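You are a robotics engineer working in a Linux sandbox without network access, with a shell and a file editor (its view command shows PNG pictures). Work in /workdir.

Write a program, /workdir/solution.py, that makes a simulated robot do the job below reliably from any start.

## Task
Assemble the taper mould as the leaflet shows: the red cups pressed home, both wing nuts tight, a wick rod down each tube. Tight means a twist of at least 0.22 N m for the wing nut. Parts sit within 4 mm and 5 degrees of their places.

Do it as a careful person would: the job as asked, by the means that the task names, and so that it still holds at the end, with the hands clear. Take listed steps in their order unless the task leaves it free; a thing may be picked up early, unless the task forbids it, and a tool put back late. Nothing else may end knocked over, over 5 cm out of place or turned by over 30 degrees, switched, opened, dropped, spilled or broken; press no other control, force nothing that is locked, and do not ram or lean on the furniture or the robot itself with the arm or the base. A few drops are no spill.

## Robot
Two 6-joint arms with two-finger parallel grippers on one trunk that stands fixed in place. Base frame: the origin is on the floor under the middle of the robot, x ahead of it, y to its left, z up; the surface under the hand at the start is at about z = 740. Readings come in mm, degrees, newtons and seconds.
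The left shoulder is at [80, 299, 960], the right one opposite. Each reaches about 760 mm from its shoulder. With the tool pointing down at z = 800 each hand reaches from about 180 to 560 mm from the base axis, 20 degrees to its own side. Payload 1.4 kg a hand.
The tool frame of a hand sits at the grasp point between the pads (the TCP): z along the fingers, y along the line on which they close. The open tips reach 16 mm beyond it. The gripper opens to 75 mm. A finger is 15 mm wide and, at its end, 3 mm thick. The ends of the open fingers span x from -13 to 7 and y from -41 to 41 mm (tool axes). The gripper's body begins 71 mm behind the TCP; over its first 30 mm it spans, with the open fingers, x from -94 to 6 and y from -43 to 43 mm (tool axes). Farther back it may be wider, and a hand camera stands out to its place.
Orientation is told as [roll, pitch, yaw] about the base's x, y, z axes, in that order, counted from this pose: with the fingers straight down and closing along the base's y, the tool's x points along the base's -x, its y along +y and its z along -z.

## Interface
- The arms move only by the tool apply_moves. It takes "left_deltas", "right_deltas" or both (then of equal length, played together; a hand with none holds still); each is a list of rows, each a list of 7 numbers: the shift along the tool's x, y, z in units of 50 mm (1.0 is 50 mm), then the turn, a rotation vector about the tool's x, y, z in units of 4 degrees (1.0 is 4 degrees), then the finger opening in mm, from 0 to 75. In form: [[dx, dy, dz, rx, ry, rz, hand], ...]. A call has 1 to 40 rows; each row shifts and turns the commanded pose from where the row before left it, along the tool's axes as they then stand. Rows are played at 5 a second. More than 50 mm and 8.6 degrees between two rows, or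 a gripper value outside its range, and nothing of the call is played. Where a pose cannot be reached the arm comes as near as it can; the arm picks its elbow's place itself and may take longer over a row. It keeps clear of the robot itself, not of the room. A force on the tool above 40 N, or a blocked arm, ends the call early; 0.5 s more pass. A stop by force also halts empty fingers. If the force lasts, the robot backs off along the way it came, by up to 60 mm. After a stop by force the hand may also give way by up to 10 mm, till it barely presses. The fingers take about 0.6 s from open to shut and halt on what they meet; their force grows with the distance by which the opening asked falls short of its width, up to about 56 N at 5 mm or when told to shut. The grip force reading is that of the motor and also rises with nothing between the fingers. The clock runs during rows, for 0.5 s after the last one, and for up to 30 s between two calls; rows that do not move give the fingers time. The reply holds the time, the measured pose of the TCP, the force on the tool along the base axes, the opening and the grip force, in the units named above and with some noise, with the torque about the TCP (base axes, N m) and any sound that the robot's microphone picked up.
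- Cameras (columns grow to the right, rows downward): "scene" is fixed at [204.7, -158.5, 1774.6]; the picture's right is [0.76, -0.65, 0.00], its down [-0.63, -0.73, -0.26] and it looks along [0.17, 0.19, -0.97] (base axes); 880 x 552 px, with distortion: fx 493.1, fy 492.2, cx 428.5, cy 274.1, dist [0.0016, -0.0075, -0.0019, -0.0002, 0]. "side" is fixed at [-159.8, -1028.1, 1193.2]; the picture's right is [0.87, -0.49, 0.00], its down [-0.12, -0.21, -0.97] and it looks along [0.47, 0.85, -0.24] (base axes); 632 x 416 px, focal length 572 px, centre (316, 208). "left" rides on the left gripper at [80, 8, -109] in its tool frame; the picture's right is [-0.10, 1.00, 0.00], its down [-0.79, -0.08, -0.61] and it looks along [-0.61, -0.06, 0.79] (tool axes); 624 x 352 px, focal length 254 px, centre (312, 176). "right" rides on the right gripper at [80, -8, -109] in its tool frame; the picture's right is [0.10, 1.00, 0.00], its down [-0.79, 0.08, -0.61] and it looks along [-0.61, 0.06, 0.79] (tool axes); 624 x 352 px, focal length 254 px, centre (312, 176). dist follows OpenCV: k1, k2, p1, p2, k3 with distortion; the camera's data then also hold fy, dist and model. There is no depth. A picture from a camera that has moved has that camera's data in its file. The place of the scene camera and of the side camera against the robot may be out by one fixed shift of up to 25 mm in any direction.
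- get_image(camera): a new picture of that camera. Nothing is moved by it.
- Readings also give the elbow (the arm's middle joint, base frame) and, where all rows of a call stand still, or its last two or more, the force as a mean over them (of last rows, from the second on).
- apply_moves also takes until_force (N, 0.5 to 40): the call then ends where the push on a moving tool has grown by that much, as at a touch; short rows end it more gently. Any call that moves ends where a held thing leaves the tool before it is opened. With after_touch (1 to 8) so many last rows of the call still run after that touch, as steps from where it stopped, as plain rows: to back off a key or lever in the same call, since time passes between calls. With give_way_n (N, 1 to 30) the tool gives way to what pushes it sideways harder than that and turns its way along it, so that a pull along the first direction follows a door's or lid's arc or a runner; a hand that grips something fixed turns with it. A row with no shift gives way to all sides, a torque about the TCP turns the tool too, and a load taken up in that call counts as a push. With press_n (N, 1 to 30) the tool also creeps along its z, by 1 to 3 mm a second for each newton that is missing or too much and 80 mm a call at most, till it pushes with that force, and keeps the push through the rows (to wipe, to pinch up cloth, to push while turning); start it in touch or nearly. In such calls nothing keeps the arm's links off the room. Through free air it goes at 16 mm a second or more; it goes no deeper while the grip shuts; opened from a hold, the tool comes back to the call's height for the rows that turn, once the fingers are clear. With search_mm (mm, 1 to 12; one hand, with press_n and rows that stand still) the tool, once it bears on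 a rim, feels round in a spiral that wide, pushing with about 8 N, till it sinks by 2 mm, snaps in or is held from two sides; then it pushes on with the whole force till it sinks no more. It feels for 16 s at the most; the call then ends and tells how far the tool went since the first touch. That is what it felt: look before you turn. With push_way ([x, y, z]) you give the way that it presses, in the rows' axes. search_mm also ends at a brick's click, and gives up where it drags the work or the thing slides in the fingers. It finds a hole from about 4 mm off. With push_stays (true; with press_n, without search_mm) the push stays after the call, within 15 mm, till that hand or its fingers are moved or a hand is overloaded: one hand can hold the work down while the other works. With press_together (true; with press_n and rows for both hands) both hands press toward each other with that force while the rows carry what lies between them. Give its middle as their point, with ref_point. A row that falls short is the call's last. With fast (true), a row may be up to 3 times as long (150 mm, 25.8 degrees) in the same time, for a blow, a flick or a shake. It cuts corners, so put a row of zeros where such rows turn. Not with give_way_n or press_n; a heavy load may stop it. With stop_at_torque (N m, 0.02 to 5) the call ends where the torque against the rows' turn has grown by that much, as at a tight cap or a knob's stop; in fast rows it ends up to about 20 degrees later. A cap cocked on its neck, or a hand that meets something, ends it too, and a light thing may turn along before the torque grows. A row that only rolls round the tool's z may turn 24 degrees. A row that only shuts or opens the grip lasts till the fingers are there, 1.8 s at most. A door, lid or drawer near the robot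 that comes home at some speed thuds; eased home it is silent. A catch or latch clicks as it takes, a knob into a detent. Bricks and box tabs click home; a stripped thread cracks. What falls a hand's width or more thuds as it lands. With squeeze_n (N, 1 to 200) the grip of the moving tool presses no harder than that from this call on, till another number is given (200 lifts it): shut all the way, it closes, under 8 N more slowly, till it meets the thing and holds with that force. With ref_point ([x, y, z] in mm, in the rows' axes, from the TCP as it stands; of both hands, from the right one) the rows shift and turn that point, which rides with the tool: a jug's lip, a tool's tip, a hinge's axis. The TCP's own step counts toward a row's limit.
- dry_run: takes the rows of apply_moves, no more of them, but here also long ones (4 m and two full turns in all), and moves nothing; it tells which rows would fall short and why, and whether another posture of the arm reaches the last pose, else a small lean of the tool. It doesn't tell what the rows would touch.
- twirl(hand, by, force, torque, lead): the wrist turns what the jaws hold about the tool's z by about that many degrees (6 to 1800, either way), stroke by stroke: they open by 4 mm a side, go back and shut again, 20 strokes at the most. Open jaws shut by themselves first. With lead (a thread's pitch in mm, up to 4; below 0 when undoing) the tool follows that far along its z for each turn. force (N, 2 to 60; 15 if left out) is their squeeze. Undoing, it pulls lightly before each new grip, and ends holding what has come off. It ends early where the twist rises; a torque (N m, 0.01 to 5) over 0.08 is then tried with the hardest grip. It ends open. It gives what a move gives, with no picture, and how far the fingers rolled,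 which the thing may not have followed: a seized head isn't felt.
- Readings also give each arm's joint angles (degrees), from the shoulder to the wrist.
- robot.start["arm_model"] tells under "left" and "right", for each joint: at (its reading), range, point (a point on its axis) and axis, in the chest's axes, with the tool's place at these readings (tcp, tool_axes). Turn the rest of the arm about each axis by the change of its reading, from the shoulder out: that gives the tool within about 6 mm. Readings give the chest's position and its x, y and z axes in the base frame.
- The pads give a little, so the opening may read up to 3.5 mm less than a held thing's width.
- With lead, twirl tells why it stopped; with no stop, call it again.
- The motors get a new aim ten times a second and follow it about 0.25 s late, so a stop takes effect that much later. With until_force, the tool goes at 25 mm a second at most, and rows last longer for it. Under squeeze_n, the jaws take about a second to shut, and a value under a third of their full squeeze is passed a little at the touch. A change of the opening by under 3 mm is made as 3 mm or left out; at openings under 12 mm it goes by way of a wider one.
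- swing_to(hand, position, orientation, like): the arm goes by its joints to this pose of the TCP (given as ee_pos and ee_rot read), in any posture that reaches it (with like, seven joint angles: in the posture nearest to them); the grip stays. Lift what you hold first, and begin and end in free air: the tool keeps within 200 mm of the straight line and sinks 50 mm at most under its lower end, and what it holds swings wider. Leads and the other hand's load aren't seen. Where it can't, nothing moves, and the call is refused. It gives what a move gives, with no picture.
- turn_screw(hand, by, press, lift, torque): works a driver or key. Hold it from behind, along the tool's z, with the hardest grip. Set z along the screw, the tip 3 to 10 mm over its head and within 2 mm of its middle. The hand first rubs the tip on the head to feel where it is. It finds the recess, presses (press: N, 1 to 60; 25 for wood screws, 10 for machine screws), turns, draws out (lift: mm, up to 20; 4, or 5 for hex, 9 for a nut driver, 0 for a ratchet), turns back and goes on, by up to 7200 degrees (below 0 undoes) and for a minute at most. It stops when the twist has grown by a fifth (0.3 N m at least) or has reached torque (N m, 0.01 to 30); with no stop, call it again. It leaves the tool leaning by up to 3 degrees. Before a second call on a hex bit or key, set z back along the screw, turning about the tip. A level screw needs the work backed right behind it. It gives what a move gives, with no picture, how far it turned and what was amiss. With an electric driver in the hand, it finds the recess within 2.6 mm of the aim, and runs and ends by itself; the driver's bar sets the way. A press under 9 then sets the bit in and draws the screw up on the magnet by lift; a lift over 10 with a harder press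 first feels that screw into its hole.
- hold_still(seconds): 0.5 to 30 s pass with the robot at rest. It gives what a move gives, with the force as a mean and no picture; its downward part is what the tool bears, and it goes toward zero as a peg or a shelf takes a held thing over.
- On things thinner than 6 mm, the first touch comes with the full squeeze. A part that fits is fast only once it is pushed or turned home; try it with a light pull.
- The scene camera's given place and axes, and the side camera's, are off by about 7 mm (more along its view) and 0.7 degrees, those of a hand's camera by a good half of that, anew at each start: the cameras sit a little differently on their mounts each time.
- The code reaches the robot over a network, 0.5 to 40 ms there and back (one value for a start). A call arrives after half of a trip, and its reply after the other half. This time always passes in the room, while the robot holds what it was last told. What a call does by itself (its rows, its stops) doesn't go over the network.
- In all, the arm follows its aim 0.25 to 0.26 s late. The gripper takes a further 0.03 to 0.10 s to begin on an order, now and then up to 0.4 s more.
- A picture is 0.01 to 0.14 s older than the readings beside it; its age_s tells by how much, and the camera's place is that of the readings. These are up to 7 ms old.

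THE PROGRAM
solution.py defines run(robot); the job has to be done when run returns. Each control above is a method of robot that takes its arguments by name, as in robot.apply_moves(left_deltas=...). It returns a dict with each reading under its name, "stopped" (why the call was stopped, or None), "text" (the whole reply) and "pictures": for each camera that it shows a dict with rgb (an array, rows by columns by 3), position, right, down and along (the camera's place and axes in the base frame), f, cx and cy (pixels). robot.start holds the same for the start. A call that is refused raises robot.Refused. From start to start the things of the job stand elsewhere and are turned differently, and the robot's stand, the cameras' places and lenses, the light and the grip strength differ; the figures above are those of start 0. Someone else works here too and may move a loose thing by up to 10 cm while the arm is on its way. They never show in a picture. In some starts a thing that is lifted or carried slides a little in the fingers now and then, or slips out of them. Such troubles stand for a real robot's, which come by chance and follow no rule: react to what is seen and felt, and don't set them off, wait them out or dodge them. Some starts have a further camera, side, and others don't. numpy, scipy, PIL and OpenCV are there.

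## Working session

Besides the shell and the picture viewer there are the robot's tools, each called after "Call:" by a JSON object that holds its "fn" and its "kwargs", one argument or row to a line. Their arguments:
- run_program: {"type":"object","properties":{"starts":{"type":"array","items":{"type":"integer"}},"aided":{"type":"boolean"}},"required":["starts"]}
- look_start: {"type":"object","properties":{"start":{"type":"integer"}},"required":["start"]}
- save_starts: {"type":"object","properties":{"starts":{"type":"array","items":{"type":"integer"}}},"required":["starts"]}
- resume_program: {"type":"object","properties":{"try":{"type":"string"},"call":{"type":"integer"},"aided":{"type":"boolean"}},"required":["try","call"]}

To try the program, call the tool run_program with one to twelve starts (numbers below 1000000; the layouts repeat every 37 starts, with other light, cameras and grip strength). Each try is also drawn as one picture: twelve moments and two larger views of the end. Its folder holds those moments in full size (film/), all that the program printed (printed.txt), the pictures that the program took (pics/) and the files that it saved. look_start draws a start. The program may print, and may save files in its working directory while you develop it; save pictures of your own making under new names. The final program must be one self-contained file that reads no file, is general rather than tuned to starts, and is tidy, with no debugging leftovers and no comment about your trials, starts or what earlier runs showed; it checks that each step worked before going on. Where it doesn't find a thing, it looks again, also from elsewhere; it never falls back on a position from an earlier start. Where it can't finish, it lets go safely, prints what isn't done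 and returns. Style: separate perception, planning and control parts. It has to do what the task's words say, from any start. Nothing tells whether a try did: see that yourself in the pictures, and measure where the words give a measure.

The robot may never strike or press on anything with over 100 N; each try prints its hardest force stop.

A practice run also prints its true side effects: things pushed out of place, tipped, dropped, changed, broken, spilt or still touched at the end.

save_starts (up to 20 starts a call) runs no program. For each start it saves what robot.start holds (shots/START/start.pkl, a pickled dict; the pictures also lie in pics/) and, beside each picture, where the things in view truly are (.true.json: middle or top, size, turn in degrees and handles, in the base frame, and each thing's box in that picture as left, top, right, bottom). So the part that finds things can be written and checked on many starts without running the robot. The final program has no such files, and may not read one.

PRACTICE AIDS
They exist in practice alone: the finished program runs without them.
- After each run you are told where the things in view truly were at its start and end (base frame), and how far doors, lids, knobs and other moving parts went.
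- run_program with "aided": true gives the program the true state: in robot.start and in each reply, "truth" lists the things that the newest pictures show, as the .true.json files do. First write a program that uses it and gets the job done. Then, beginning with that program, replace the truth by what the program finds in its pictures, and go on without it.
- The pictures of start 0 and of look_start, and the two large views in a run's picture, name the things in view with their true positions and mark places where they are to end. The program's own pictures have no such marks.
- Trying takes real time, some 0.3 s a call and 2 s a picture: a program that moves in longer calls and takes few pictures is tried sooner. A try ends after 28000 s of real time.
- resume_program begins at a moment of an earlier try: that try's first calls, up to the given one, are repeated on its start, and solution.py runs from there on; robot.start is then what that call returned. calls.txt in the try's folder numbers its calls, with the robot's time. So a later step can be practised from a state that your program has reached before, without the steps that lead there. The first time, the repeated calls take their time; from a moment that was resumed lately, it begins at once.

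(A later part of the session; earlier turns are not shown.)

```bash
cd /workdir/dev; cat src/m_arm.py
```

```text
# ======================================================================================================
# Control: one arm
# ======================================================================================================

JOINT_STIFFNESS = np.array([80, 80, 80, 10, 10, 10]) * 1e3
JOINT_DRAG = np.array([0.25, 0.7, 0.6, 0.45, 0.42, 0.44]) * DEG
MOST_BIAS, END_MARGIN, MOST_MISS = 1.2 * DEG, 1.0 * DEG, 12.0
ROWS_PER_CALL = 40
ROW_UNITS = np.repeat([50, 4 * DEG], 3)
ROW_GRAIN = np.repeat([0.1, 0.01 * DEG], 3)  # rows in whole steps of this are followed exactly
SHAKE = JOINT_DRAG * (1.6, 1, -1, 1, 1, 1)
PULSE = np.array([0.25, 0.5, 0.7, 0.85, 1, 1, 0.75, 0.5, 0.25, 0])


def check(stopped):
    if stopped:
        raise Interrupted(stopped)


def within_row_limits(start, commands):
    """The joint vectors, with further ones between those that lie too far apart for one row."""
    while True:
        starts = np.r_[start[None], commands[:-1]]
        steps = difference(forward(commands), forward(starts))
        counts = np.maximum(norm(steps[:, :3]) / 48, norm(steps[:, 3:]) / (8.4 * DEG)).astype(int) + 1
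        if counts.max() == 1:
            return commands
        commands = np.concatenate([np.linspace(a, b, count + 1)[1:] for a, b, count in zip(starts, commands, counts)])


class Arm:
    """Moves one arm by its joints, keeps track of what it was last told, and learns where it truly is."""

    def __init__(self, robot, side, board, random):
        self.robot, self.side, self.random, self.sounds = robot, side, random, ""
        self._read(robot.start)
        self.command, self.command_known = self.joints, False
        self.opening, self.bias = WIDE_OPEN, np.zeros(6)
        picture = robot.start["pictures"][side]
        seat = invert(shoulder_frame(side) @ forward(self.joints)) @ View(picture).camera
        self.model = ArmModel(invert(board) @ shoulder_frame(side), seat)

    def _read(self, reply):
        def reading(name):
            return np.array(reply[f"{self.side}_{name}"], float)

        joints = read_joints(self.side, reading("joint angles"))
        reported = invert(shoulder_frame(self.side)) @ read_pose(reading("ee_pos"), reading("ee_rot"))
        weights = 1 / np.r_[np.full(3, 0.12), np.full(3, 0.08 * DEG)]
        slopes, gap = jacobian(joints) * weights[:, None], difference(reported, forward(joints)) * weights
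        self.joints = joints + np.linalg.solve(slopes.T @ slopes + np.eye(6) / (0.07 * DEG) ** 2, slopes.T @ gap)
        self.force, self.moment = reading("wrist_force"), reading("moment")
        self.width, self.grip_force, self.reply = float(reading("gripper_width")), reading("finger_force"), reply
        self.sounds += " ".join(line for line in reply["text"].splitlines() if line.startswith("heard"))

    @property
    def lags(self):
        return self.command - self.joints

    @property
    def tool(self):
        return self.model.tool(self.joints, self.lags)

    def within_range(self, joints):
        """The nearest joint readings at which no joint, as read or as it truly stands, is at its end."""
        errors = self.model.true_joints(joints) - joints
        return np.clip(joints, JOINT_LOW + END_MARGIN - errors.clip(max=0), JOINT_HIGH - END_MARGIN - errors.clip(0))

    def play(self, commands, opening=None, **options):
        """Plays one row for each commanded joint vector. Gives the reason if the robot stopped it early."""
        self.opening = self.opening if opening is None else float(np.clip(opening, 0, WIDE_OPEN))
        commands = within_row_limits(self.command, self.within_range(np.array(commands)))
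        for first in range(0, len(commands), ROWS_PER_CALL):
            rows, frame = [], forward(self.command)
            for goal in forward(commands[first:first + ROWS_PER_CALL]):
                step = (difference(invert(frame) @ goal, np.eye(4)) / ROW_GRAIN).round() * ROW_GRAIN
                frame = frame @ nudged(np.eye(4), step)
                rows.append([*(step / ROW_UNITS).tolist(), self.opening])
            try:
                self._read(self.robot.apply_moves(**{f"{self.side}_deltas": rows}, **options))
            except self.robot.Refused as refusal:
                return str(refusal)
            self.command = inverse(frame)[0]
            if self.reply["stopped"]:
                self.command, self.command_known = self.joints, False
                return self.reply["stopped"]
            if "out of reach" in self.reply["text"]:
                self.command, self.command_known = self.joints + self.bias, False
        return None

    def rest(self, rows=1, opening=None, **options):
        return self.play([self.command] * rows, opening, **options)

    def anchor(self):
        """Tells the robot the present pose outright, so that the rows start from a known one. In free air only."""
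        frame = shoulder_frame(self.side) @ forward(self.joints)
        joints = self.joints
        try:
            self._read(self.robot.swing_to(hand=self.side, position=pos(frame).tolist(),
                                           orientation=pose_angles(frame).tolist()))
        except self.robot.Refused:
            return
        self.command, self.command_known = joints, not self.reply["stopped"]

    def paced(self, path, speed):
        """Rows along a path of joint vectors, eased at both ends, at about this many mm for each row."""
        path = np.r_[self.command[None], path]
        frames = forward(path)
        steps = difference(frames[1:], frames[:-1])
        lengths = np.max([norm(steps[:, :3]), 290 * norm(steps[:, 3:]), 290 * abs(np.diff(path, axis=0)).max(1)], 0)
        run = np.r_[0, np.cumsum(lengths + 1e-6)]
        count = int(run[-1] / speed) + 2
        pace = np.minimum(1, np.minimum(np.arange(count) + 1, count - np.arange(count)) / 2.5)
        stations = np.cumsum(pace) / pace.sum() * run[-1]
        return np.stack([np.interp(stations, run, column) for column in path.T], 1)

    def follow(self, path, speed=30.0, opening=None, **options):
        """Moves along a path of joint readings, leading each joint by what its friction holds it back."""
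        path = np.r_[self.joints[None], path]
        lead, leads = self.lags - self.bias, []
        for step in np.diff(path, axis=0):
            lead = np.clip(lead + 3 * step, -JOINT_DRAG, JOINT_DRAG)
            leads.append(lead)
        return self.play(self.paced(path[1:] + self.bias + leads, speed), opening, **options)

    def shake(self, path, rocking=SHAKE):
        """Rocks the joints as they go along a path, less and less at its end, so that friction leaves them there."""
        swings = np.r_[np.full(len(path) - 1, 1.6), np.linspace(1.6, 0.6, 7), 0]
        path = np.r_[path, [path[-1]] * 7]
        return self.play(path + (swings * (-1.0) ** np.arange(len(swings))[::-1])[:, None] * rocking)

    def creep(self, tools, point=(0, 0, 0), weight=0.0):
        """Shakes along poses near the present one. The first joint, whose play is the worst, stays where it is.

        The others make up for it at a point that rides with the tool, and bear down on it with a weight (N).
        Gives the readings that they aimed at.
        """
        joints = self.model.solve(tools)[0]
        slopes = jacobian(self.joints, point) * np.repeat([1, 40], 3)[:, None]
        lack = joints[:, 0] - self.joints[0] - self.model.play(self.lags)[0]
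        joints[:, 1:] += lack[:, None] * np.linalg.lstsq(slopes[:, 1:], slopes[:, 0], rcond=None)[0]
        commands = np.c_[np.full(len(joints), self.command[0]), (joints + self.bias)[:, 1:]]
        check(self.shake(commands + self.yielding(-weight * EZ, point), SHAKE * (np.arange(6) > 0)))
        return joints[-1]

    def miss(self, goal, point):
        return norm((carry(self.tool, point) - carry(goal, point)) * (1, 1, 0.5))

    def settle(self, goal, point=(0, 0, 0), tolerance=0.6, tries=4):
        """Brings a point that rides with the tool to its place at the goal pose."""
        for attempt in range(tries):
            aimed = self.model.solve(goal)[0]
            if attempt == 0 and abs(aimed[0] - self.joints[0]) > 0.25 * DEG:
                check(self.shake((aimed + self.bias)[None]))
            else:
                aimed = self.creep(goal[None], point)
            if self.miss(goal, point) > MOST_MISS:
                raise Interrupted("something is in the hand's way")
            self.bias[1:] += (aimed - self.joints)[1:] * (0.6 if attempt == 0 else 0.4)
            self.bias = np.clip(self.bias, -MOST_BIAS, MOST_BIAS)
            if self.miss(goal, point) < tolerance:
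                break

    def sink(self, goal, point=(0, 0, 0), step=2.5):
        """Creeps straight down to a pose."""
        height = max(pos(self.tool)[2] - pos(goal)[2], 0)
        heights = np.linspace(height, 0, int(height / step) + 2)[1:]
        self.creep(shifted(goal, heights[:, None] * EZ), point)

    def dip(self, goal, point, depth):
        """Swings a point of the tool down through its place at a pose, from this far above it to as far below.

        The shoulder alone does it, since one joint keeps to its way better than several do.
        """
        fall = rot(self.model.shoulder()) @ jacobian(self.joints, point)[:3, 1]
        self.settle(shifted(goal, depth * fall / fall[2]), point, tries=3)
        angle = (carry(goal, point)[2] - carry(self.tool, point)[2] - depth) / fall[2] + JOINT_DRAG[1]
        check(self.play(self.command + np.outer(np.r_[1:7, 6] / 6 * angle, np.arange(6) == 1)))

    def line(self, goal):
        """The joint readings along a straight way of the tool, as far as the arm can follow it."""
        step = difference(goal, self.tool)
        count = int(max(norm(step[:3]), 290 * norm(step[3:])) / 8) + 1
        path, _, stretch = self.model.solve(blend(self.tool, goal, np.arange(count + 1) / count))
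        possible = (self.within_range(path) == path).all(1) & (stretch > 0)
        return path[1:max(np.argmin(np.r_[True, possible[1:], False]), 2)]

    def yielding(self, force, point):
        """How far the command has to lead the joints for a point that rides with the tool to exert this force."""
        return force @ rot(self.model.shoulder()) @ jacobian(self.joints, point)[:3] / JOINT_STIFFNESS

    def push(self, force, point, aslant=0.0):
        """Pushes down with a point of the tool for a moment; a little outward too, where that spares the wrist.

        Gives the reason if the robot stopped the push.
        """
        shoulder = self.model.shoulder()
        lever = carry(self.tool, point) - carry(shoulder, chain(self.model.true_joints(self.joints))[0][3])
        outward = unit((pos(self.tool) - pos(shoulder)) * (1, 1, 0))
        way = np.clip(lever @ outward / -lever[2], 0, aslant) * outward - EZ
        return self.play(self.command + PULSE[:, None] * self.yielding(force * way, point))

    def heard(self, sound):
        """Whether a sound came since it was last asked for."""
        came, self.sounds = sound in self.sounds, self.sounds.replace(sound, "")
        return came

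    def picture(self):
        """A view of the hand's camera, with the hand itself hidden, placed by what is known of the arm."""
        picture = self.robot.get_image(camera=self.side)["pictures"][self.side]
        view = View(picture)
        if self.width > WIDE_OPEN - 1 and len(self.model.seat_sightings) < 6:
            fit = locate_seat(picture, self.model.nominal_seat)
            if fit.share > 0.6:
                self.model.learn_seat(fit.frame, fit.information)
        view.camera = self.model.seat()
        view.hide(finger_pieces(self.width), 5)
        view.hide(HAND_BODY, 16)
        view.camera = self.model.camera(self.joints, self.lags)
        return view

    def locate(self, view):
        """Finds from the board where the camera of the latest view truly was. Tells whether that is known well."""
        doubt = self.model.camera_doubt(self.joints, self.lags)
        fit = view.fit = locate_camera(view, doubt, self.random)
        if fit.surprise > 60 or fit.found < 0.45 * fit.sought - 8:
            fit = view.fit = max(fit, locate_camera(view, doubt + spread(12, 3), self.random), key=lambda f: f.found)
            if fit.found < max(100, 0.65 * fit.sought):
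                return False
        if fit.found < np.clip(0.7 * fit.sought, 20, 50):
            return np.trace(doubt[:3, :3]) < 4 ** 2
        self.model.learn(self.joints, self.lags, fit.frame, fit.information)
        view.camera = fit.frame
        return True
```

```bash
cd /workdir/dev; cat src/n_hand.py src/o_nuts.py
```

```text
# ======================================================================================================
# Control: handling parts
# ======================================================================================================

SQUEEZE = {CUP: 5, TUBE: 40, PLATE: 45, NUT: 25, ROD: 20}
# A part is lowered in stages: the height over its place that is aimed at, and the one that shows that it is past a rim.
STAGES = {CUP: ((0, 5),), TUBE: ((-3, 3),), PLATE: ((15, 20), (-3, 3.5)), NUT: ((-2, 5),),
          ROD: ((88, 93), (-3, 3 + ROD_FALL))}
STIRS = (0, 2.0, 3.0, 4.5, 6.0)
HOPS = np.r_[np.zeros((1, 3)), 1.5 * heading(np.arange(3) * 120 * DEG)]  # where a tube is tried, one after the other
CUP_DEPTH = 12.0
PUSHES = (22, 28, 33, 38, 43)  # N, as reckoned from the joints' stiffness
SLID = {CUP: 6.0, TUBE: 4.5, PLATE: 3.0, NUT: 1.0, ROD: 5.0}  # the least shift in the fingers that a picture can tell
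TUBE_SLIDE = 30.0  # how far a tube may slide along its length in the fingers
HOPELESS = 5  # the number of failures at which a grip is given up
FINGERTIPS = (0, 0, 10)
PARKED = np.array([65, -10, 0, 0, 0, 0]) * DEG


class Hand:
    """An arm at work: it travels, looks, takes parts and puts them down."""

    def __init__(self, arm, workspace, planner):
        self.arm, self.workspace, self.planner = arm, workspace, planner
        self.part = self.grip = self.place = None
        self.parked, self.failures = False, 0

    def slide(self, goal, speed=10.0):
        check(self.arm.follow(self.arm.line(goal), speed))

    def rise(self, height, speed=12.0):
        self.slide(shifted(self.arm.tool, height * EZ), speed)

    @property
    def leeway(self):
        """How far the held part may stick out beyond where it is thought to be."""
        return TUBE_SLIDE * (self.part.kind is TUBE)

    def load(self):
        """The points that the held part may take up, in the tool's frame."""
        if not self.part:
            return np.zeros((0, 3))
        points = self.part.kind.wires
        return carry(invert(self.grip), points * (1, 1, 1 + self.leeway / abs(points[:, 2]).max()))

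    def travel(self, joints, opening=None):
        arm = self.arm
        if not arm.command_known:
            arm.anchor()
        width = max(arm.width, opening or 0)
        path = route(arm.model, arm.joints, joints, width, self.load(), self.planner.obstacles())
        self.parked = False
        check(arm.follow(path, 26 if self.part else 34, opening))

    def hover(self, tool, height, opening=None):
        self.travel(raised(self.arm.model, self.arm.model.solve(tool)[0], height), opening)

    def park(self):
        if not self.parked:
            self.travel(PARKED * (SIDES[self.arm.side], 1, 1, 1, 1, 1))
            self.parked = True

    def observe(self):
        """Takes a picture and learns from it where the arm, what it holds and the other parts are."""
        arm = self.arm
        for _ in range(2):
            view = arm.picture()
            if self.part:
                self.follow_part(view)
                view.hide([carry(arm.tool @ invert(self.grip), piece) for piece in self.part.kind.pieces], 8)
            unhidden = view.free.copy()
            view.hide(self.workspace.pieces_in_mould(), 1)
            if arm.locate(view) and self.workspace.prepare(view, arm.side):
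                self.workspace.take_in(view)
                view = copy.copy(view)
                view.free = unhidden
                return view
            check(arm.rest(2))
        return None

    def follow_part(self, view):
        """Takes note if a view shows that the held part has moved in the fingers."""
        kind, frame = self.part.kind, invert(self.grip)
        if self.arm.width < 0.6 * widths(kind, self.grip) - 2:
            self.failures += 1
        fit = fit_held(view, self.arm.model.seat(), kind, frame, self.arm.width)
        view.held = fit
        if fit.share > 0.55 and norm(carry(fit.frame, kind.vertices) - carry(frame, kind.vertices)).max() > SLID[kind]:
            self.grip = invert(fit.frame)

    def watch(self):
        """Looks, and gives up the move under way if the held part has shifted too much for its plan."""
        grip = self.grip
        self.observe()
        change = difference(self.grip, grip)
        if norm(change[:3]) > 8 + self.leeway or norm(change[3:]) > 8 * DEG:
            raise Interrupted(f"the {self.part.kind.name} has shifted in the fingers")

    def hold(self, part, grip):
        self.part = self.workspace.held = part
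        self.grip, self.failures = grip, 0

    def listen(self):
        """A pop tells that a tube has drawn its cup out of the socket."""
        if self.arm.heard("pop"):
            for place, cup in self.workspace.mounted(CUP).items():
                cup.fast &= self.place not in (place, None)

    def recover(self):
        """Gets back into free air after a move that went wrong."""
        arm = self.arm
        arm.rest(5)
        self.failures += 1
        if self.part and arm.width < 1.2:
            self.part.frame = arm.tool @ invert(self.grip)
            self.workspace.disturb(self.part)
            self.workspace.lose(self.part)
            self.hold(None, None)
        if not self.part and arm.opening < arm.width - 1:
            arm.rest(opening=arm.width + 2 * RELEASE_ROOM)
        arm.follow(arm.line(shifted(arm.tool, 35 * EZ)), 12)
        self.listen()

    def shut(self, squeeze):
        """Shuts the fingers and gives their opening. A part that shifts between them may stop the first try."""
        if self.arm.rest(opening=0, squeeze_n=squeeze):
            check(self.arm.rest(4))
        return self.arm.width

    def grasp(self, plan):
        arm, part = self.arm, plan.part
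        for height in (75.0, 28.0)[part.place is not None:]:
            self.hover(plan.tool, height, plan.opening)
            view = self.observe()
            if part.place is not None:
                self.workspace.confirm(part, view)
            plan = self.planner.revised(plan)
        low = part.place is None and tip_clearance(plan.tool, plan.opening) < 2.5
        arm.settle(shifted(plan.tool, (9 if part.kind is NUT else 16) * EZ), FINGERTIPS, tolerance=1.0, tries=3)
        self.workspace.disturb(part)
        arm.sink(shifted(plan.tool, -(4 if low else 0 if stands(part, ROD) else 1) * EZ), FINGERTIPS, step=3.0)
        width = self.shut(SQUEEZE[part.kind])
        as_meant = -(10 if part.kind is CUP else 5) < width - widths(part.kind, plan.grip) < 4 and width > 1.2
        somehow = part.kind in (NUT, ROD) and not stands(part, ROD) and width > 6
        if not (as_meant or somehow):
            arm.rest(opening=plan.opening)
            part.checked = False
            if part.place is None:
                self.workspace.lose(part)
            raise Interrupted(f"the fingers shut to {width} mm on the {part.kind.name}")
        self.workspace.parts.remove(part)
        self.hold(part, displaced(plan.grip, plan.tool, arm.tool))
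        self.place, part.place, self.failures = part.place, None, 0 if as_meant else HOPELESS

    def take(self, plan):
        self.grasp(plan)
        self.observe()
        self.rise(lift_height(self.part))

    def let_go(self, place=None):
        arm, part = self.arm, self.part
        part.frame, part.views, part.place = arm.tool @ invert(self.grip), [], place
        part.checked, part.doubts = False, 0
        check(arm.rest(opening=max(widths(part.kind, self.grip), arm.width) + 2 * RELEASE_ROOM))
        self.workspace.parts.append(part)
        self.hold(None, None)
        return part

    def put_down(self, plan):
        self.hover(plan.goal @ self.grip, lift_height(Part(self.part.kind, plan.goal)))
        self.watch()
        self.arm.settle(shifted(plan.goal, 10 * EZ) @ self.grip, tolerance=1.5, tries=1)
        self.arm.sink(shifted(plan.goal, -2.5 * EZ) @ self.grip)
        self.planner.used_rests.append(plan.goal)
        part = self.let_go()
        self.workspace.disturb(part)
        part.frame = lowered(part.kind, levelled(part.kind, part.frame))
        self.rise(30)

    def foot(self):
        """The middle of the held part's lower end, in the tool's frame."""
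        return carry(invert(self.grip), self.part.kind.vertices[:, 2].min() * EZ)

    def aim(self, goal):
        """Brings the held part right above its place."""
        arm, height = self.arm, ENTRY[self.part.kind]
        self.hover(goal @ self.grip, height + 6 + self.leeway)
        self.watch()
        if self.leeway:
            self.slide(shifted(goal, (height + 4) * EZ) @ self.grip)
        for _ in range(2):
            arm.settle(shifted(goal, height * EZ) @ self.grip, self.foot())
            self.watch()
            if arm.miss(shifted(goal, height * EZ) @ self.grip, self.foot()) < 1.0:
                break

    def height_over(self, goal):
        """How much of the way down to a pose the held part still has to go, at its highest corner."""
        ends = self.part.kind.vertices * (1, 1, 0) * (self.part.kind is PLATE)
        return (carry(self.arm.tool @ invert(self.grip), ends) - carry(goal, ends))[:, 2].max()

    def stir(self, goal, radius):
        """Rubs the held part round on the rim that it bears on, so that it drops in."""
        angles = np.linspace(0, 3 * np.pi, 32)
        radii = radius * np.interp(angles, np.array([0, 0.4, 2.4, 3]) * np.pi, [0, 1, 1, 0])
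        steps = np.zeros((len(angles), 6))
        steps[:, :3] = radii[:, None] * heading(angles) + (self.height_over(goal) - 0.7) * EZ
        steps[:, 5] = (self.part.kind is PLATE) * radii * np.sin(2.5 * angles) / STUDS[1]
        self.arm.creep(nudged(goal, steps) @ self.grip, self.foot(), weight=1.6)

    def centre_flag(self, goal):
        """Brings the held rod's flag right over its tube, since one that slides in off the middle turns."""
        tool = shifted(goal, 11 * EZ) @ self.grip
        self.arm.sink(tool, self.foot(), 8.0)
        self.arm.settle(tool, FINGERTIPS, tolerance=1.0, tries=2)

    def stir_in(self, goal):
        """Lowers the held part into its place, and feels for the way wherever it sticks. Tells whether that worked."""
        kind = self.part.kind
        for depth, limit in STAGES[kind]:
            if kind is ROD and depth < 0:
                self.centre_flag(goal)
            for radius in STIRS:
                if radius:
                    self.stir(goal, radius)
                self.arm.sink(shifted(goal, depth * EZ) @ self.grip, self.foot(), 4.0 if kind is ROD else 2.0)
                if self.height_over(goal) > limit and radius > 2 and kind is CUP:
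                    check(self.arm.push(2.5 * radius, self.foot()))
                if self.height_over(goal) < limit:
                    break
            else:
                return False
        return True

    def twist_down(self, goal, limit, weight):
        """Twists the held tube to and fro under a light weight, unless it is within this height of its place already.

        Tells whether it is then.
        """
        if self.height_over(goal) > limit:
            steps = np.zeros((13, 6))
            steps[:, 2], steps[:, 5] = self.height_over(goal) - 1.5, 8 * DEG * np.sin(np.arange(13) * np.pi / 3)
            self.arm.creep(nudged(goal, steps) @ self.grip, self.foot(), weight)
        return self.height_over(goal) < limit

    def hop_in(self, goal):
        """Dips the held tube into its cup, and lifts it again where it meets the rim. Tells whether it went in.

        It is never forced, since it would wedge in the cup or swing in the fingers.
        """
        (depth, limit), = STAGES[TUBE]
        for aim in shifted(goal, HOPS):
            self.arm.dip(shifted(aim, CUP_DEPTH * EZ) @ self.grip, self.foot(), 6.0)
            if self.twist_down(aim, CUP_DEPTH - 2.7, 0.5):
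                self.arm.sink(shifted(aim, depth * EZ) @ self.grip, self.foot(), 2.0)
                if self.twist_down(aim, limit, 2.0):
                    return True
            self.slide(shifted(aim, ENTRY[TUBE] * EZ) @ self.grip)
            self.watch()
        self.failures = HOPELESS
        return False

    def lower_in(self, goal):
        kind = self.part.kind
        if not (self.hop_in if kind is TUBE else self.stir_in)(goal):
            raise Interrupted(f"the {kind.name} doesn't go in")
        self.observe()
        askew = angle_between(axis_of(self.arm.tool @ invert(self.grip)), EZ) > 12 * DEG
        if askew or self.height_over(goal) > STAGES[kind][-1][1] + 1.5:
            raise Interrupted(f"the {kind.name} has given way in the fingers")

    def press_home(self, cup):
        """Pushes the held cup, or the tube in it, down with growing force till the cup snaps in."""
        self.shut(45)
        for force in PUSHES:
            stopped = cup.fast or self.arm.push(force, self.foot(), aslant=0.3)
            cup.fast |= self.arm.heard("snap")
            if stopped:
                break

    def holds_back(self, goal):
        """Whether the held part stays in its place under a light pull."""
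        self.arm.creep(shifted(goal, np.array([[2], [4], [6], [8]]) * EZ) @ self.grip, self.foot())
        height = self.height_over(goal)
        self.arm.sink(goal @ self.grip, self.foot())
        return height < 3.5

    def leave(self, goal, place):
        """Lets go of a part that is in its place, and checks that it stays there."""
        part = self.let_go(place)
        part.frame = goal
        self.rise(30)
        self.listen()
        self.workspace.confirm(part, self.observe())

    def insert(self, plan):
        self.place = plan.place
        self.aim(plan.goal)
        self.arm.heard("snap")
        self.lower_in(plan.goal)
        self.listen()
        if self.part.kind in (CUP, TUBE):
            cup = self.workspace.mounted(CUP)[plan.place] if self.part.kind is TUBE else self.part
            cup.fast |= self.arm.heard("snap")
            if not cup.fast and slant(self.arm.tool) < 35 * DEG:
                self.press_home(cup)
        if self.part.kind is ROD:
            self.part.fast = plan.for_good
        self.planner.used_rests = []
        self.leave(plan.goal, plan.place)

    def press(self, plan, cup):
        """Grips a cup that sits in its socket, or the tube in it, and presses it home.

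        One that doesn't snap under the hardest push may have been home already.
        """
        goal, place = plan.part.frame, cup.place
        self.grasp(plan)
        self.press_home(cup)
        cup.fast = cup.fast or (self.height_over(goal) < 2.5 and (self.part is not cup or self.holds_back(goal)))
        if not cup.fast:
            raise Interrupted("the cup doesn't go home")
        self.leave(goal, place)
# ======================================================================================================
# Control: tightening a wing nut
# ======================================================================================================

SEATING_TORQUE, FINAL_TORQUE = 0.15, 0.48  # N m; the final one is as read, with the wrist's own friction
MOST_STROKES = 22


class NutTurner:
    """Runs a nut down its stud in half turns, and tightens it."""

    def __init__(self, hand, nut, plan):
        self.hand, self.arm, self.nut, self.plan = hand, hand.arm, nut, plan

    @property
    def roll(self):
        return self.plan.roll(self.arm.tool)

    def joints(self, rolls, lift):
        return self.arm.model.solve(self.plan.tools(pos(self.nut.frame) + lift * EZ, rolls))[0]

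    def sweep(self, roll, lift, **options):
        rolls = np.linspace(self.roll, roll, int(abs(roll - self.roll) / (5 * DEG)) + 2)[1:]
        return self.arm.follow(self.joints(rolls, lift), 34, **options)

    def note_turn(self, angle):
        x, y, height = pos(self.nut.frame)
        height = max(height + THREAD_PITCH * angle / (2 * np.pi), THREAD_END)
        self.nut.frame = pose(about(EZ, angle) @ rot(self.nut.frame), (x, y, height))

    def wrench(self):
        """Turns on in small steps with the hardest grip. Tells whether the nut became tight."""
        self.hand.shut(200)
        for roll in np.arange(self.roll, -SWEEP - 12 * DEG, -4 * DEG)[1:]:
            check(self.arm.play([self.joints(roll, -1.0) + self.arm.bias] * 3))
            if self.arm.moment[2] > FINAL_TORQUE:
                return True
        return False

    def stroke(self, squeeze):
        """Grips the nut, turns it as far as the wrist goes and lets go. Tells whether it is tight."""
        arm = self.arm
        if self.hand.shut(squeeze) < 10:
            arm.rest(opening=WING_ROOM)
            raise Interrupted("the fingers missed the nut on its stud")
        start, by_wings = self.roll, arm.width > 30
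        seated = self.sweep(-SWEEP + 5 * DEG, -1.5, stop_at_torque=SEATING_TORQUE)
        tight = bool(seated) and not by_wings and self.wrench()
        self.note_turn(self.roll - start + (arm.width > 30) * np.pi / 2)
        check(arm.rest(opening=WING_ROOM))
        return tight

    def run(self):
        arm, nut, plan = self.arm, self.nut, self.plan
        self.hand.hover(plan.tools(pos(nut.frame), plan.first_roll(nut)), 25.0, WING_ROOM)
        self.hand.workspace.confirm(nut, self.hand.observe())
        if abs(plan.first_roll(nut) - self.roll) > 10 * DEG:
            check(self.sweep(plan.first_roll(nut), 25.0))
        tool = plan.tools(pos(nut.frame), plan.first_roll(nut))
        arm.settle(shifted(tool, 16 * EZ), FINGERTIPS, tolerance=1.0, tries=2)
        arm.sink(shifted(tool, -1 * EZ), FINGERTIPS, step=3.0)
        for count in range(MOST_STROKES):
            if self.stroke(12 if count < 2 else 25):
                break
            check(self.sweep(plan.first_roll(nut), 0.5))
        else:
            raise Interrupted("the nut doesn't get tight")
        self.hand.rise(30)
        nut.frame[2, 3] = THREAD_END
        self.hand.workspace.confirm(nut, self.hand.observe())
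        nut.fast = nut.frame[2, 3] < THREAD_END + 3
```

```bash
cd /workdir/dev; cat src/p_job.py; cat harness.py; cat build.py
```

```text
# ======================================================================================================
# The job
# ======================================================================================================

# Where each hand looks first, for the left one: the TCP's place, then the tool's tilt and roll in degrees.
SURVEY = (((-60, 260, 960), 0, 0), ((-20, 300, 960), 0, -90), ((-20, 300, 950), 5, 80), ((-40, 60, 950), 10, 0),
          ((-20, 60, 940), 15, -60), ((-60, 0, 930), 25, 50), ((-40, 150, 920), 0, 10))
SEARCH_POINTS = np.stack(grid([-160, 0, 150, 280], [-450, -225, 0, 225, 450], [MAT_TOP]), 1)
CLOSE_LOOKS = [175, 220, 290]
PARDONED = {CUP: 1, TUBE: 1, PLATE: 0, NUT: 1, ROD: 3}  # how often a grip may fail before a new one is preferred


class Job:
    def __init__(self, robot, board):
        self.robot, self.board, self.random = robot, board, np.random.default_rng(0)
        self.workspace = Workspace(self.board, self.random)
        arms = {side: Arm(robot, side, self.board, self.random) for side in SIDES}
        self.planner = Planner(self.workspace, {side: arm.model for side, arm in arms.items()})
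        self.hands = {side: Hand(arm, self.workspace, self.planner) for side, arm in arms.items()}
        self.unsurveyed = list(SIDES)

    def hand(self, side):
        """The hand of a side, with the other one out of its way."""
        for other in self.hands.values():
            if other.arm.side != side:
                other.park()
        return self.hands[side]

    def overview(self):
        for hand in self.hands.values():
            hand.park()
        view = View(self.robot.get_image(camera="scene")["pictures"]["scene"], invert(self.board))
        for hand in self.hands.values():
            arm = hand.arm
            view.hide(link_pieces(arm.model.shoulder(), chain(arm.model.true_joints(arm.joints))[0]), 4)
            view.hide([carry(arm.tool, piece) for piece in hand_pieces(arm.width) + camera_pieces(arm.model.seat())], 4)
        view.camera = fit_camera([view], board_edges, view.camera, spread(20, 1.5), (10, 6, 3, 3)).frame
        if self.workspace.prepare(view, "scene"):
            self.workspace.take_in(view)

    def survey(self, side):
        hand, mirror = self.hand(side), SIDES[side]
        model = hand.arm.model
        for place, tilt, roll in SURVEY:
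            place = np.array(place) * (1, mirror, 1)
            x, y, _ = place - pos(model.shoulder())
            rotation = about(EZ, np.arctan2(y, x)) @ about(EY, -tilt * DEG) @ about(EZ, mirror * roll * DEG)
            hand.travel(raised(model, model.solve(pose(rotation @ FINGERS_DOWN, place))[0]), WIDE_OPEN)
            hand.observe()

    def inspect(self, point, poorness, distances, but=None):
        """Looks at a point from the best side that a hand can get to, and gives the view."""
        side, joints = self.planner.viewpoint(point, poorness, self.workspace.screens(but), distances)
        if side is None:
            return None
        hand = self.hand(side)
        hand.travel(joints, WIDE_OPEN)
        return hand.observe()

    def examine(self, part):
        """Takes a close look at a part from some other side."""
        way = unit(EZ + 0.7 * heading(self.random.uniform(0, 2 * np.pi)))
        return self.inspect(part.middle, lambda ways: 6 * (1 - ways @ way), CLOSE_LOOKS, part)

    def search(self, kind):
        """Looks for the missing parts of a kind: from high above, where one was last, then all over the table."""
        workspace = self.workspace
        last, workspace.sought = workspace.lost.pop(kind, MAT_TOP * EZ) * (1, 1, 0) + MAT_TOP * EZ, kind
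        self.overview()
        for point in [last, *SEARCH_POINTS[np.argsort(norm(SEARCH_POINTS - last))]]:
            workspace.clearest(kind)
            if not workspace.missing(kind):
                break
            way = unit(EZ + 0.3 * heading(self.random.uniform(0, 2 * np.pi)))
            self.inspect(point, lambda ways: 12 * (1 - ways @ way), [270, 330])
        workspace.lost.pop(kind, None)
        workspace.sought = None

    def fetch(self, kind):
        """Takes the part of a kind that is easiest to go on with; a rod that has fallen comes first."""
        for other in KINDS:
            due = other in self.workspace.lost or (other is kind and not self.workspace.loose(kind))
            if due and self.workspace.missing(other):
                self.search(other)
        if not self.workspace.free_places(kind) or self.workspace.slack():
            return
        parts = self.workspace.clearest(kind)
        if not parts:
            raise Interrupted(f"a {kind.name} is nowhere to be seen")
        fallen = [part for part in parts if kind is ROD and not stands(part, ROD)]
        taking = self.planner.plan_taking(fallen) if fallen else Taking()
        if not np.isfinite(taking.cost) and len(fallen) < len(parts):
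            taking = self.planner.plan_taking([part for part in parts if part not in fallen])
        if not np.isfinite(taking.cost):
            self.examine(parts[self.random.integers(len(parts))])
            raise Interrupted(f"no way to take a {kind.name}")
        part = taking.part
        if part.ambiguous and part.doubts < 4:
            way = unit(axis_of(part.frame) + 0.2 * part.doubts * self.random.normal(size=3))
            part.doubts += 1
            self.inspect(part.middle, lambda ways: 12 * (1 - abs(ways @ way)), CLOSE_LOOKS, part)
        else:
            self.hand(taking.side).take(taking)

    def put(self, hand):
        """Puts a held part into its place, or down for a new grip if it has to be or if this grip fails."""
        side, part = hand.arm.side, hand.part
        handicap = 4 * REGRIP_COST * max(hand.failures - PARDONED[part.kind], part.ambiguous)
        putting = self.planner.plan_putting(side, part, hand.grip, handicap) if hand.failures < HOPELESS else Putting()
        if not np.isfinite(putting.cost):
            hand.put_down(self.planner.plan_riddance(side, part, hand.grip))
        elif putting.place is None:
            hand.put_down(putting)
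        else:
            hand.insert(putting)

    def press(self, cup):
        taking = self.planner.plan_pressing(self.workspace.mounted(TUBE).get(cup.place, cup))
        if not np.isfinite(taking.cost):
            raise Interrupted("no way to press the cup")
        self.hand(taking.side).press(taking, cup)

    def tighten(self, nut):
        turning = self.planner.plan_turning(nut)
        if not np.isfinite(turning.cost):
            raise Interrupted("no way to turn the nut")
        NutTurner(self.hand(turning.side), nut, turning).run()

    def take_out(self, part):
        """Takes a rod that only waits in a tube, or a part that sits awry."""
        part.fast = False
        taking = self.planner.plan_taking([part])
        if not np.isfinite(taking.cost):
            raise Interrupted(f"no way to take the {part.kind.name} out")
        self.hand(taking.side).take(taking)

    def step(self, kind):
        """Does the next thing for a kind of part."""
        holders, slack = [hand for hand in self.hands.values() if hand.part], self.workspace.slack()
        unchecked = [part for part in self.workspace.mounted(kind).values() if not part.checked]
        awry = [part for part in unchecked if part.doubts > 1]
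        if self.unsurveyed:
            self.survey(self.unsurveyed[0])
            del self.unsurveyed[0]
        elif holders:
            self.put(holders[0])
        elif awry:
            self.take_out(awry[0])
        elif unchecked:
            self.workspace.confirm(unchecked[0], self.examine(unchecked[0]))
        elif slack:
            {CUP: self.press, NUT: self.tighten, ROD: self.take_out}[slack[0].kind](slack[0])
        else:
            self.fetch(kind)

    def left(self, kind):
        """How many parts of a kind are still to do."""
        return kind.count - sum(part.checked and not part.slack for part in self.workspace.mounted(kind).values())

    def recover(self, kind):
        """Gets clear after a mishap. One with the guide plate may have upset the tubes."""
        for hand in self.hands.values():
            if not hand.parked:
                hand.recover()
        for tube in self.workspace.mounted(TUBE).values():
            tube.checked &= kind is not PLATE

    def work(self):
        """Mounts the parts in the leaflet's order, till all are in or one kind has taken too many tries."""
        steps, mishaps = Counter(), Counter()
        while kind := next(filter(self.left, ORDER), None):
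            if steps[kind] > 40 + 20 * kind.count or mishaps[kind] > 20 + 6 * kind.count:
                return
            steps[kind] += 1
            try:
                self.step(kind)
            except Interrupted as mishap:
                print(f"Trying again: {mishap}.")
                mishaps[kind] += 1
                self.recover(kind)

    def begin(self):
        for hand in self.hands.values():
            hand.arm.anchor()
        self.overview()

    def end(self):
        """Leaves the hands empty and clear of the work."""
        for hand in sorted(self.hands.values(), key=lambda hand: hand.part is None):
            for _ in range(3):
                try:
                    if hand.part:
                        hand.put_down(self.planner.plan_riddance(hand.arm.side, hand.part, hand.grip))
                    hand.park()
                except Interrupted:
                    hand.recover()


def look_for_board(robot):
    for camera in ("scene", "scene", "left", "right"):
        board = find_board(robot.get_image(camera=camera)["pictures"][camera])
        if board is not None:
            return board
    return None


def run(robot):
    board = look_for_board(robot)
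    if board is None:
        print("Nothing is done: the board with the mould is nowhere to be seen.")
        return
    job = Job(robot, board)
    try:
        job.begin()
        job.work()
    finally:
        job.end()
    undone = [f"{job.left(kind)} x {kind.name}" for kind in ORDER if job.left(kind)]
    print("Not done: " + ", ".join(undone) if undone else "The mould is assembled.")
"""dev harness: logging, checkpoints, truth comparison"""
import gzip,sys,pickle,time,os,traceback,functools
sys.path.insert(0,'/workdir/dev')
import importlib.util,shutil
if not os.path.exists('mould.py') and os.getcwd()!='/workdir': shutil.copy('/workdir/dev/mould.py','mould_used.py')
import mould
from mould import *
cv2.setNumThreads(1)
np.set_printoptions(precision=1,suppress=True,linewidth=220)
NAME={'cup':CUP,'tube':TUBE,'nut':NUT,'rod':ROD,'plate':PLATE}
KN={k.name:k for k in KINDS}
Kind.__reduce__=lambda self:(kind_named,(self.name,))
def kind_named(n): return KN[n]
class St: cap=3000; calls=0; t=0; truth=[]; base=None; log=None; rec=[]; nv=0; job=None
def log(*a):
    if St.log is None: St.log=open('log.txt','w')
    print(f'{St.calls:4d} {St.t:4.0f}',*a,file=St.log,flush=True)
class Spy:
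    def __init__(s,r): s.r=r; s.start=r.start; s.Refused=r.Refused; s.note(r.start)
    def note(s,rep):
        St.t=rep.get('t',St.t) or St.t
        T=rep.get('truth')
        if T is not None and St.base is not None:
            T=T['things'] if isinstance(T,dict) else T
            St.truth=[(next((k for n,k in NAME.items() if n in t['name']),None),np.array(t['centre'])-St.base,t['yaw'],t['tilt']) for t in T]
    def __getattr__(s,n):
        if n=='r': raise AttributeError
        f=getattr(s.r,n)
        def g(**k):
            rep=f(**k); St.calls+=1; s.note(rep)
            snd=[l for l in rep['text'].split('\n') if l.startswith('heard')]
            snd+=[l[:150] for l in rep['text'].split('\n') if 'reach' in l or 'short' in l]
            if St.t>St.cap: raise RuntimeError('time cap')
            if snd or rep.get('stopped'): log('   !!',rep.get('stopped') or '',*snd)
            return rep
        return g
    def __reduce__(s): return (int,(0,))
def centre(kind,frame): V=kind.vertices; return carry(frame,(V.min(0)+V.max(0))/2)
def vs_truth(kind,frame):
    c=centre(kind,frame); L=[t for t in St.truth if t[0] is kind]
    s=f'{kind.name.split()[-1]} {c} tilt {angle_between(axis_of(frame),EZ)/DEG:.0f}'
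    if L:
        t=min(L,key=lambda t:norm(t[1]-c))
        if norm(t[1]-c)<40: s+=f' err {c-t[1]} ttilt {t[3]} tyaw {t[2]:.0f}'
    return s
def state(a):
    return f'tcp {pos(a.tool)} sl {slant(a.tool)/DEG:.0f} F {a.force} M {(a.moment*100).round().astype(int)} w {a.width} g {a.grip_force:.0f}'
def safe(f,*a,**k):
    try: f(*a,**k)
    except Exception as e: log('LOGERR',repr(e))
def wrap(cls,name,after=None,before=None):
    if not hasattr(cls,name): return
    f=getattr(cls,name)
    @functools.wraps(f)
    def g(self,*a,**k):
        if before: safe(before,self,*a,**k)
        t0=time.process_time(); r=f(self,*a,**k); St.cpu=time.process_time()-t0
        if after: safe(after,self,r,*a,**k)
        return r
    setattr(cls,name,g)
def held(h): return ' held '+vs_truth(h.part.kind,h.arm.tool@invert(h.grip)) if h.part else ''
def after_observe(h,v,*a,**k):
    if v is None: log('  LOOK FAILED'); return
    f=getattr(v,'fit',None); s=f'  look{St.nv} {h.arm.side[0]} '+(f'{f.found}/{f.sought} s{f.surprise:.0f} m{pos(v.camera@invert(h.arm.model.seat()))-pos(h.arm.tool)}' if f else '')+f' cpu{St.cpu:.1f}'
    if h.part and hasattr(v,'held'): s+=f' hf {v.held.found}/{v.held.sought} s{v.held.surprise:.0f} d{difference(v.held.frame,invert(h.grip))/[1,1,1,DEG,DEG,DEG]}'+held(h)
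    log(s+' n='+''.join(str(len(h.workspace.loose(k))) for k in(CUP,TUBE,PLATE,NUT,ROD)))
    os.makedirs('views',exist_ok=True)
    w=copy.copy(v); w.likenesses={}; w.rgb=cv2.imencode('.png',v.rgb)[1]; w.free=cv2.imencode('.png',v.free)[1]
    w.side,w.width,w.seat,w.tool,w.truth=h.arm.side,h.arm.width,h.arm.model.seat(),h.arm.tool,St.truth
    w.hold=(h.part.kind,h.grip) if h.part else None; w.parts=[(p.kind,p.frame,p.place) for p in h.workspace.parts]
    pickle.dump(w,open(f'views/{St.nv:03d}.pkl','wb')); St.nv+=1
def load_view(path):
    w=pickle.load(open(path,'rb')); w.rgb=cv2.imdecode(w.rgb,1); w.free=cv2.imdecode(w.free,0); return w
def after_play(a,r,*x,**k): St.rec.append((St.calls,St.t,a.side,a.command,a.joints,a.bias.copy(),a.force,a.moment,a.width,a.tool))
def checkpoint(job,*a,**k):
    if not St.ck: return
    os.makedirs('ck',exist_ok=True)
    for h in job.hands.values(): h.arm.reply={k:v for k,v in h.arm.reply.items() if k!='pictures'}
    with gzip.open(f'ck/{St.calls}.pkl','wb',compresslevel=1) as f: f.write(pickle.dumps((job,St.calls,St.base)))
    log('checkpoint',St.calls)
St.ck=True
View.__getstate__=lambda v:{**v.__dict__,'likenesses':{}}
def load_ck(path):
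    b=open(path,'rb').read(); job,c,base=pickle.loads(gzip.decompress(b) if b[:2]==b'\x1f\x8b' else b); W=job.workspace
    if not hasattr(job.planner,'used_rests'):
        job.planner.used_rests=[]
        for h in job.hands.values(): h.place=None; h.failures=0; h.arm.sounds=''
        for p in W.parts: p.fast=p.__dict__.get('tight',False) or (p.kind is CUP and p.place is not None)
    if not hasattr(W,'lost'): W.lost={}; W.held=next((h.part for h in job.hands.values() if h.part),None); job.unsurveyed=[]
    if not hasattr(W,'sought'): W.sought=None
    for p in W.parts:
        if 'checked' not in p.__dict__ and p.place is not None: p.checked=True; p.fast=p.fast or p.kind is ROD
    return job,c,base
def go(job,begin=False,kinds=ORDER):
    try:
        if begin: job.begin()
        mould.ORDER=tuple(kinds); job.work(); done=not any(job.left(k) for k in kinds); job.end(); log('DONE' if done else 'NOT DONE'); print('done',done)
    except Exception as e:
        log(traceback.format_exc()); print(repr(e))
    inventory(job); finish()
def resume(robot,path):
    job,St.calls,St.base=load_ck(path); job.robot=Spy(robot)
    for h in job.hands.values(): h.arm.robot=job.robot
    return job
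def finish(): pickle.dump(St.rec,open('rec.pkl','wb')); log('cpu',round(time.process_time()))
def install():
    wrap(Hand,'observe',after_observe); wrap(Arm,'play',after_play)
    wrap(Arm,'settle',lambda a,r,g,p=(0,0,0),**k:log('  settled',carry(a.tool,p)-carry(g,p),state(a)))
    wrap(Arm,'sink',lambda a,r,g,p=(0,0,0),*x,**k:log('  sunk',carry(a.tool,p)-carry(g,p),state(a)))
    wrap(Hand,'grasp',lambda h,r,p:log(' took',state(h.arm)),lambda h,p:log('TAKE',p.side,vs_truth(p.part.kind,p.part.frame),f'cost {p.cost:.1f} slant {slant(p.tool)/DEG:.0f} open {p.opening:.0f}'))
    wrap(Planner,'revised',lambda P,r,p:log('  revised',vs_truth(p.part.kind,p.part.frame)))
    wrap(Planner,'plan_taking',lambda P,r,*a,**k:log(f'planned cpu{St.cpu:.1f} {r.cost:.1f}'))
    wrap(Planner,'plan_putting',lambda P,r,s,p,g,*a:log(f' PUT {r.place}{"" if r.for_good else "w"} cost {r.cost:.1f} cpu{St.cpu:.1f}',*( (pos(r.goal),f'slant {slant(r.goal@g)/DEG:.0f}') if r.goal is not None else ())))
    wrap(Planner,'plan_riddance',lambda P,r,s,p,g:log(f' RIDDANCE cost {r.cost:.1f}',pos(r.goal),f'slant {slant(r.goal@g)/DEG:.0f}'))
    wrap(Hand,'holds_back',lambda h,r,g:log('  holds back',r,state(h.arm)))
    wrap(Hand,'press_home',lambda h,r,*a,**k:log('  pressed',state(h.arm)))
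    wrap(Hand,'twist_down',lambda h,r,g,l,w:log(f'  twisted {w} h {h.height_over(g):.1f}',r,(carry(h.arm.tool,h.foot())-pos(g))[:2]),lambda h,g,l,w:log(f'  at h {h.height_over(g):.1f}') if h.height_over(g)>l else None)
    wrap(Hand,'stir',lambda h,r,g,rad:log('  stirred',rad,f'{h.height_over(g):.1f}',state(h.arm)))
    wrap(Job,'inspect',lambda j,r,p,*a,**k:log(' inspected',p))
    wrap(Workspace,'_shown_in_place',lambda W,r,p,v:log(f'  confirm {p.kind.name} yaw {yaw_of(p.frame)/DEG:.0f} ev '+' '.join('%.2f'%x for x in r),vs_truth(p.kind,p.frame)) if p in W.parts or min(r)>.4 else None)
    wrap(Arm,'push',lambda a,r,f,*x,**k:log('  pushed',f,state(a)))
    def conf(W,r,p,v):
        if hasattr(p,'check'):
            (sh,q),f=p.check; log(f'  confirm {p.kind.name} yaw {yaw_of(f.frame)/DEG:.0f} ev {sh:.2f} {q:.2f} fit {f.found}/{f.sought} d{difference(f.frame,p.frame)/[1,1,1,DEG,DEG,DEG]}',vs_truth(p.kind,p.frame))
    wrap(Workspace,'lose',None,lambda W,p:log('  LOSE',vs_truth(p.kind,p.frame)))
    wrap(Job,'search',lambda j,r,k:log(' searched',k.name,'missing',j.workspace.missing(k)),lambda j,k:log('SEARCH',k.name))
    wrap(Planner,'plan_turning',lambda P,r,n:log(f'TURN {r.side} lean {r.lean/DEG:.0f} cost {r.cost:.1f}'))
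    wrap(NutTurner,'stroke',lambda t,r,s:log('  stroke',r,f'roll {t.roll/DEG:.0f} yaw {yaw_of(t.nut.frame)/DEG:.0f}',vs_truth(NUT,t.nut.frame),f'tcpz {pos(t.arm.tool)[2]:.1f}'))
    wrap(NutTurner,'wrench',lambda t,r:log('  wrenched',r,state(t.arm)),lambda t:log('  wrench',state(t.arm)))
    wrap(Job,'step',lambda j,r,k:checkpoint(j)); wrap(Job,'recover',lambda j,r,k:checkpoint(j))
    mould.print=lambda *a:log('INTERR' if 'again' in str(a[0]) else 'SAYS',*a)
    wrap(Hand,'let_go',lambda h,r,*a,**k:log('  let go',vs_truth(r.kind,r.frame),state(h.arm)))
def spy(robot):
    T=robot.start.get('truth')
    if T is not None:
        T=T['things'] if isinstance(T,dict) else T
        c=[t for t in T if t['name']=='guide plate'][0]['centre']; St.base=np.array([c[0]-127,c[1],0.])
    return Spy(robot)
def inventory(job):
    for p in job.workspace.parts: log('   *',p.place,vs_truth(p.kind,p.frame))
import glob,sys
def source(upto='z'):
    fs=[f for f in sorted(glob.glob('/workdir/dev/src/*.py')) if f.split('/')[-1][0]<=upto]
    return '\n\n\n'.join(open(f).read().strip('\n') for f in fs)+'\n'
if __name__=='__main__':
    s=source(); open('/workdir/dev/mould.py','w').write(s)
    if 'final' in sys.argv: open('/workdir/solution.py','w').write(s)
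    print(s.count('\n'),'lines')
```

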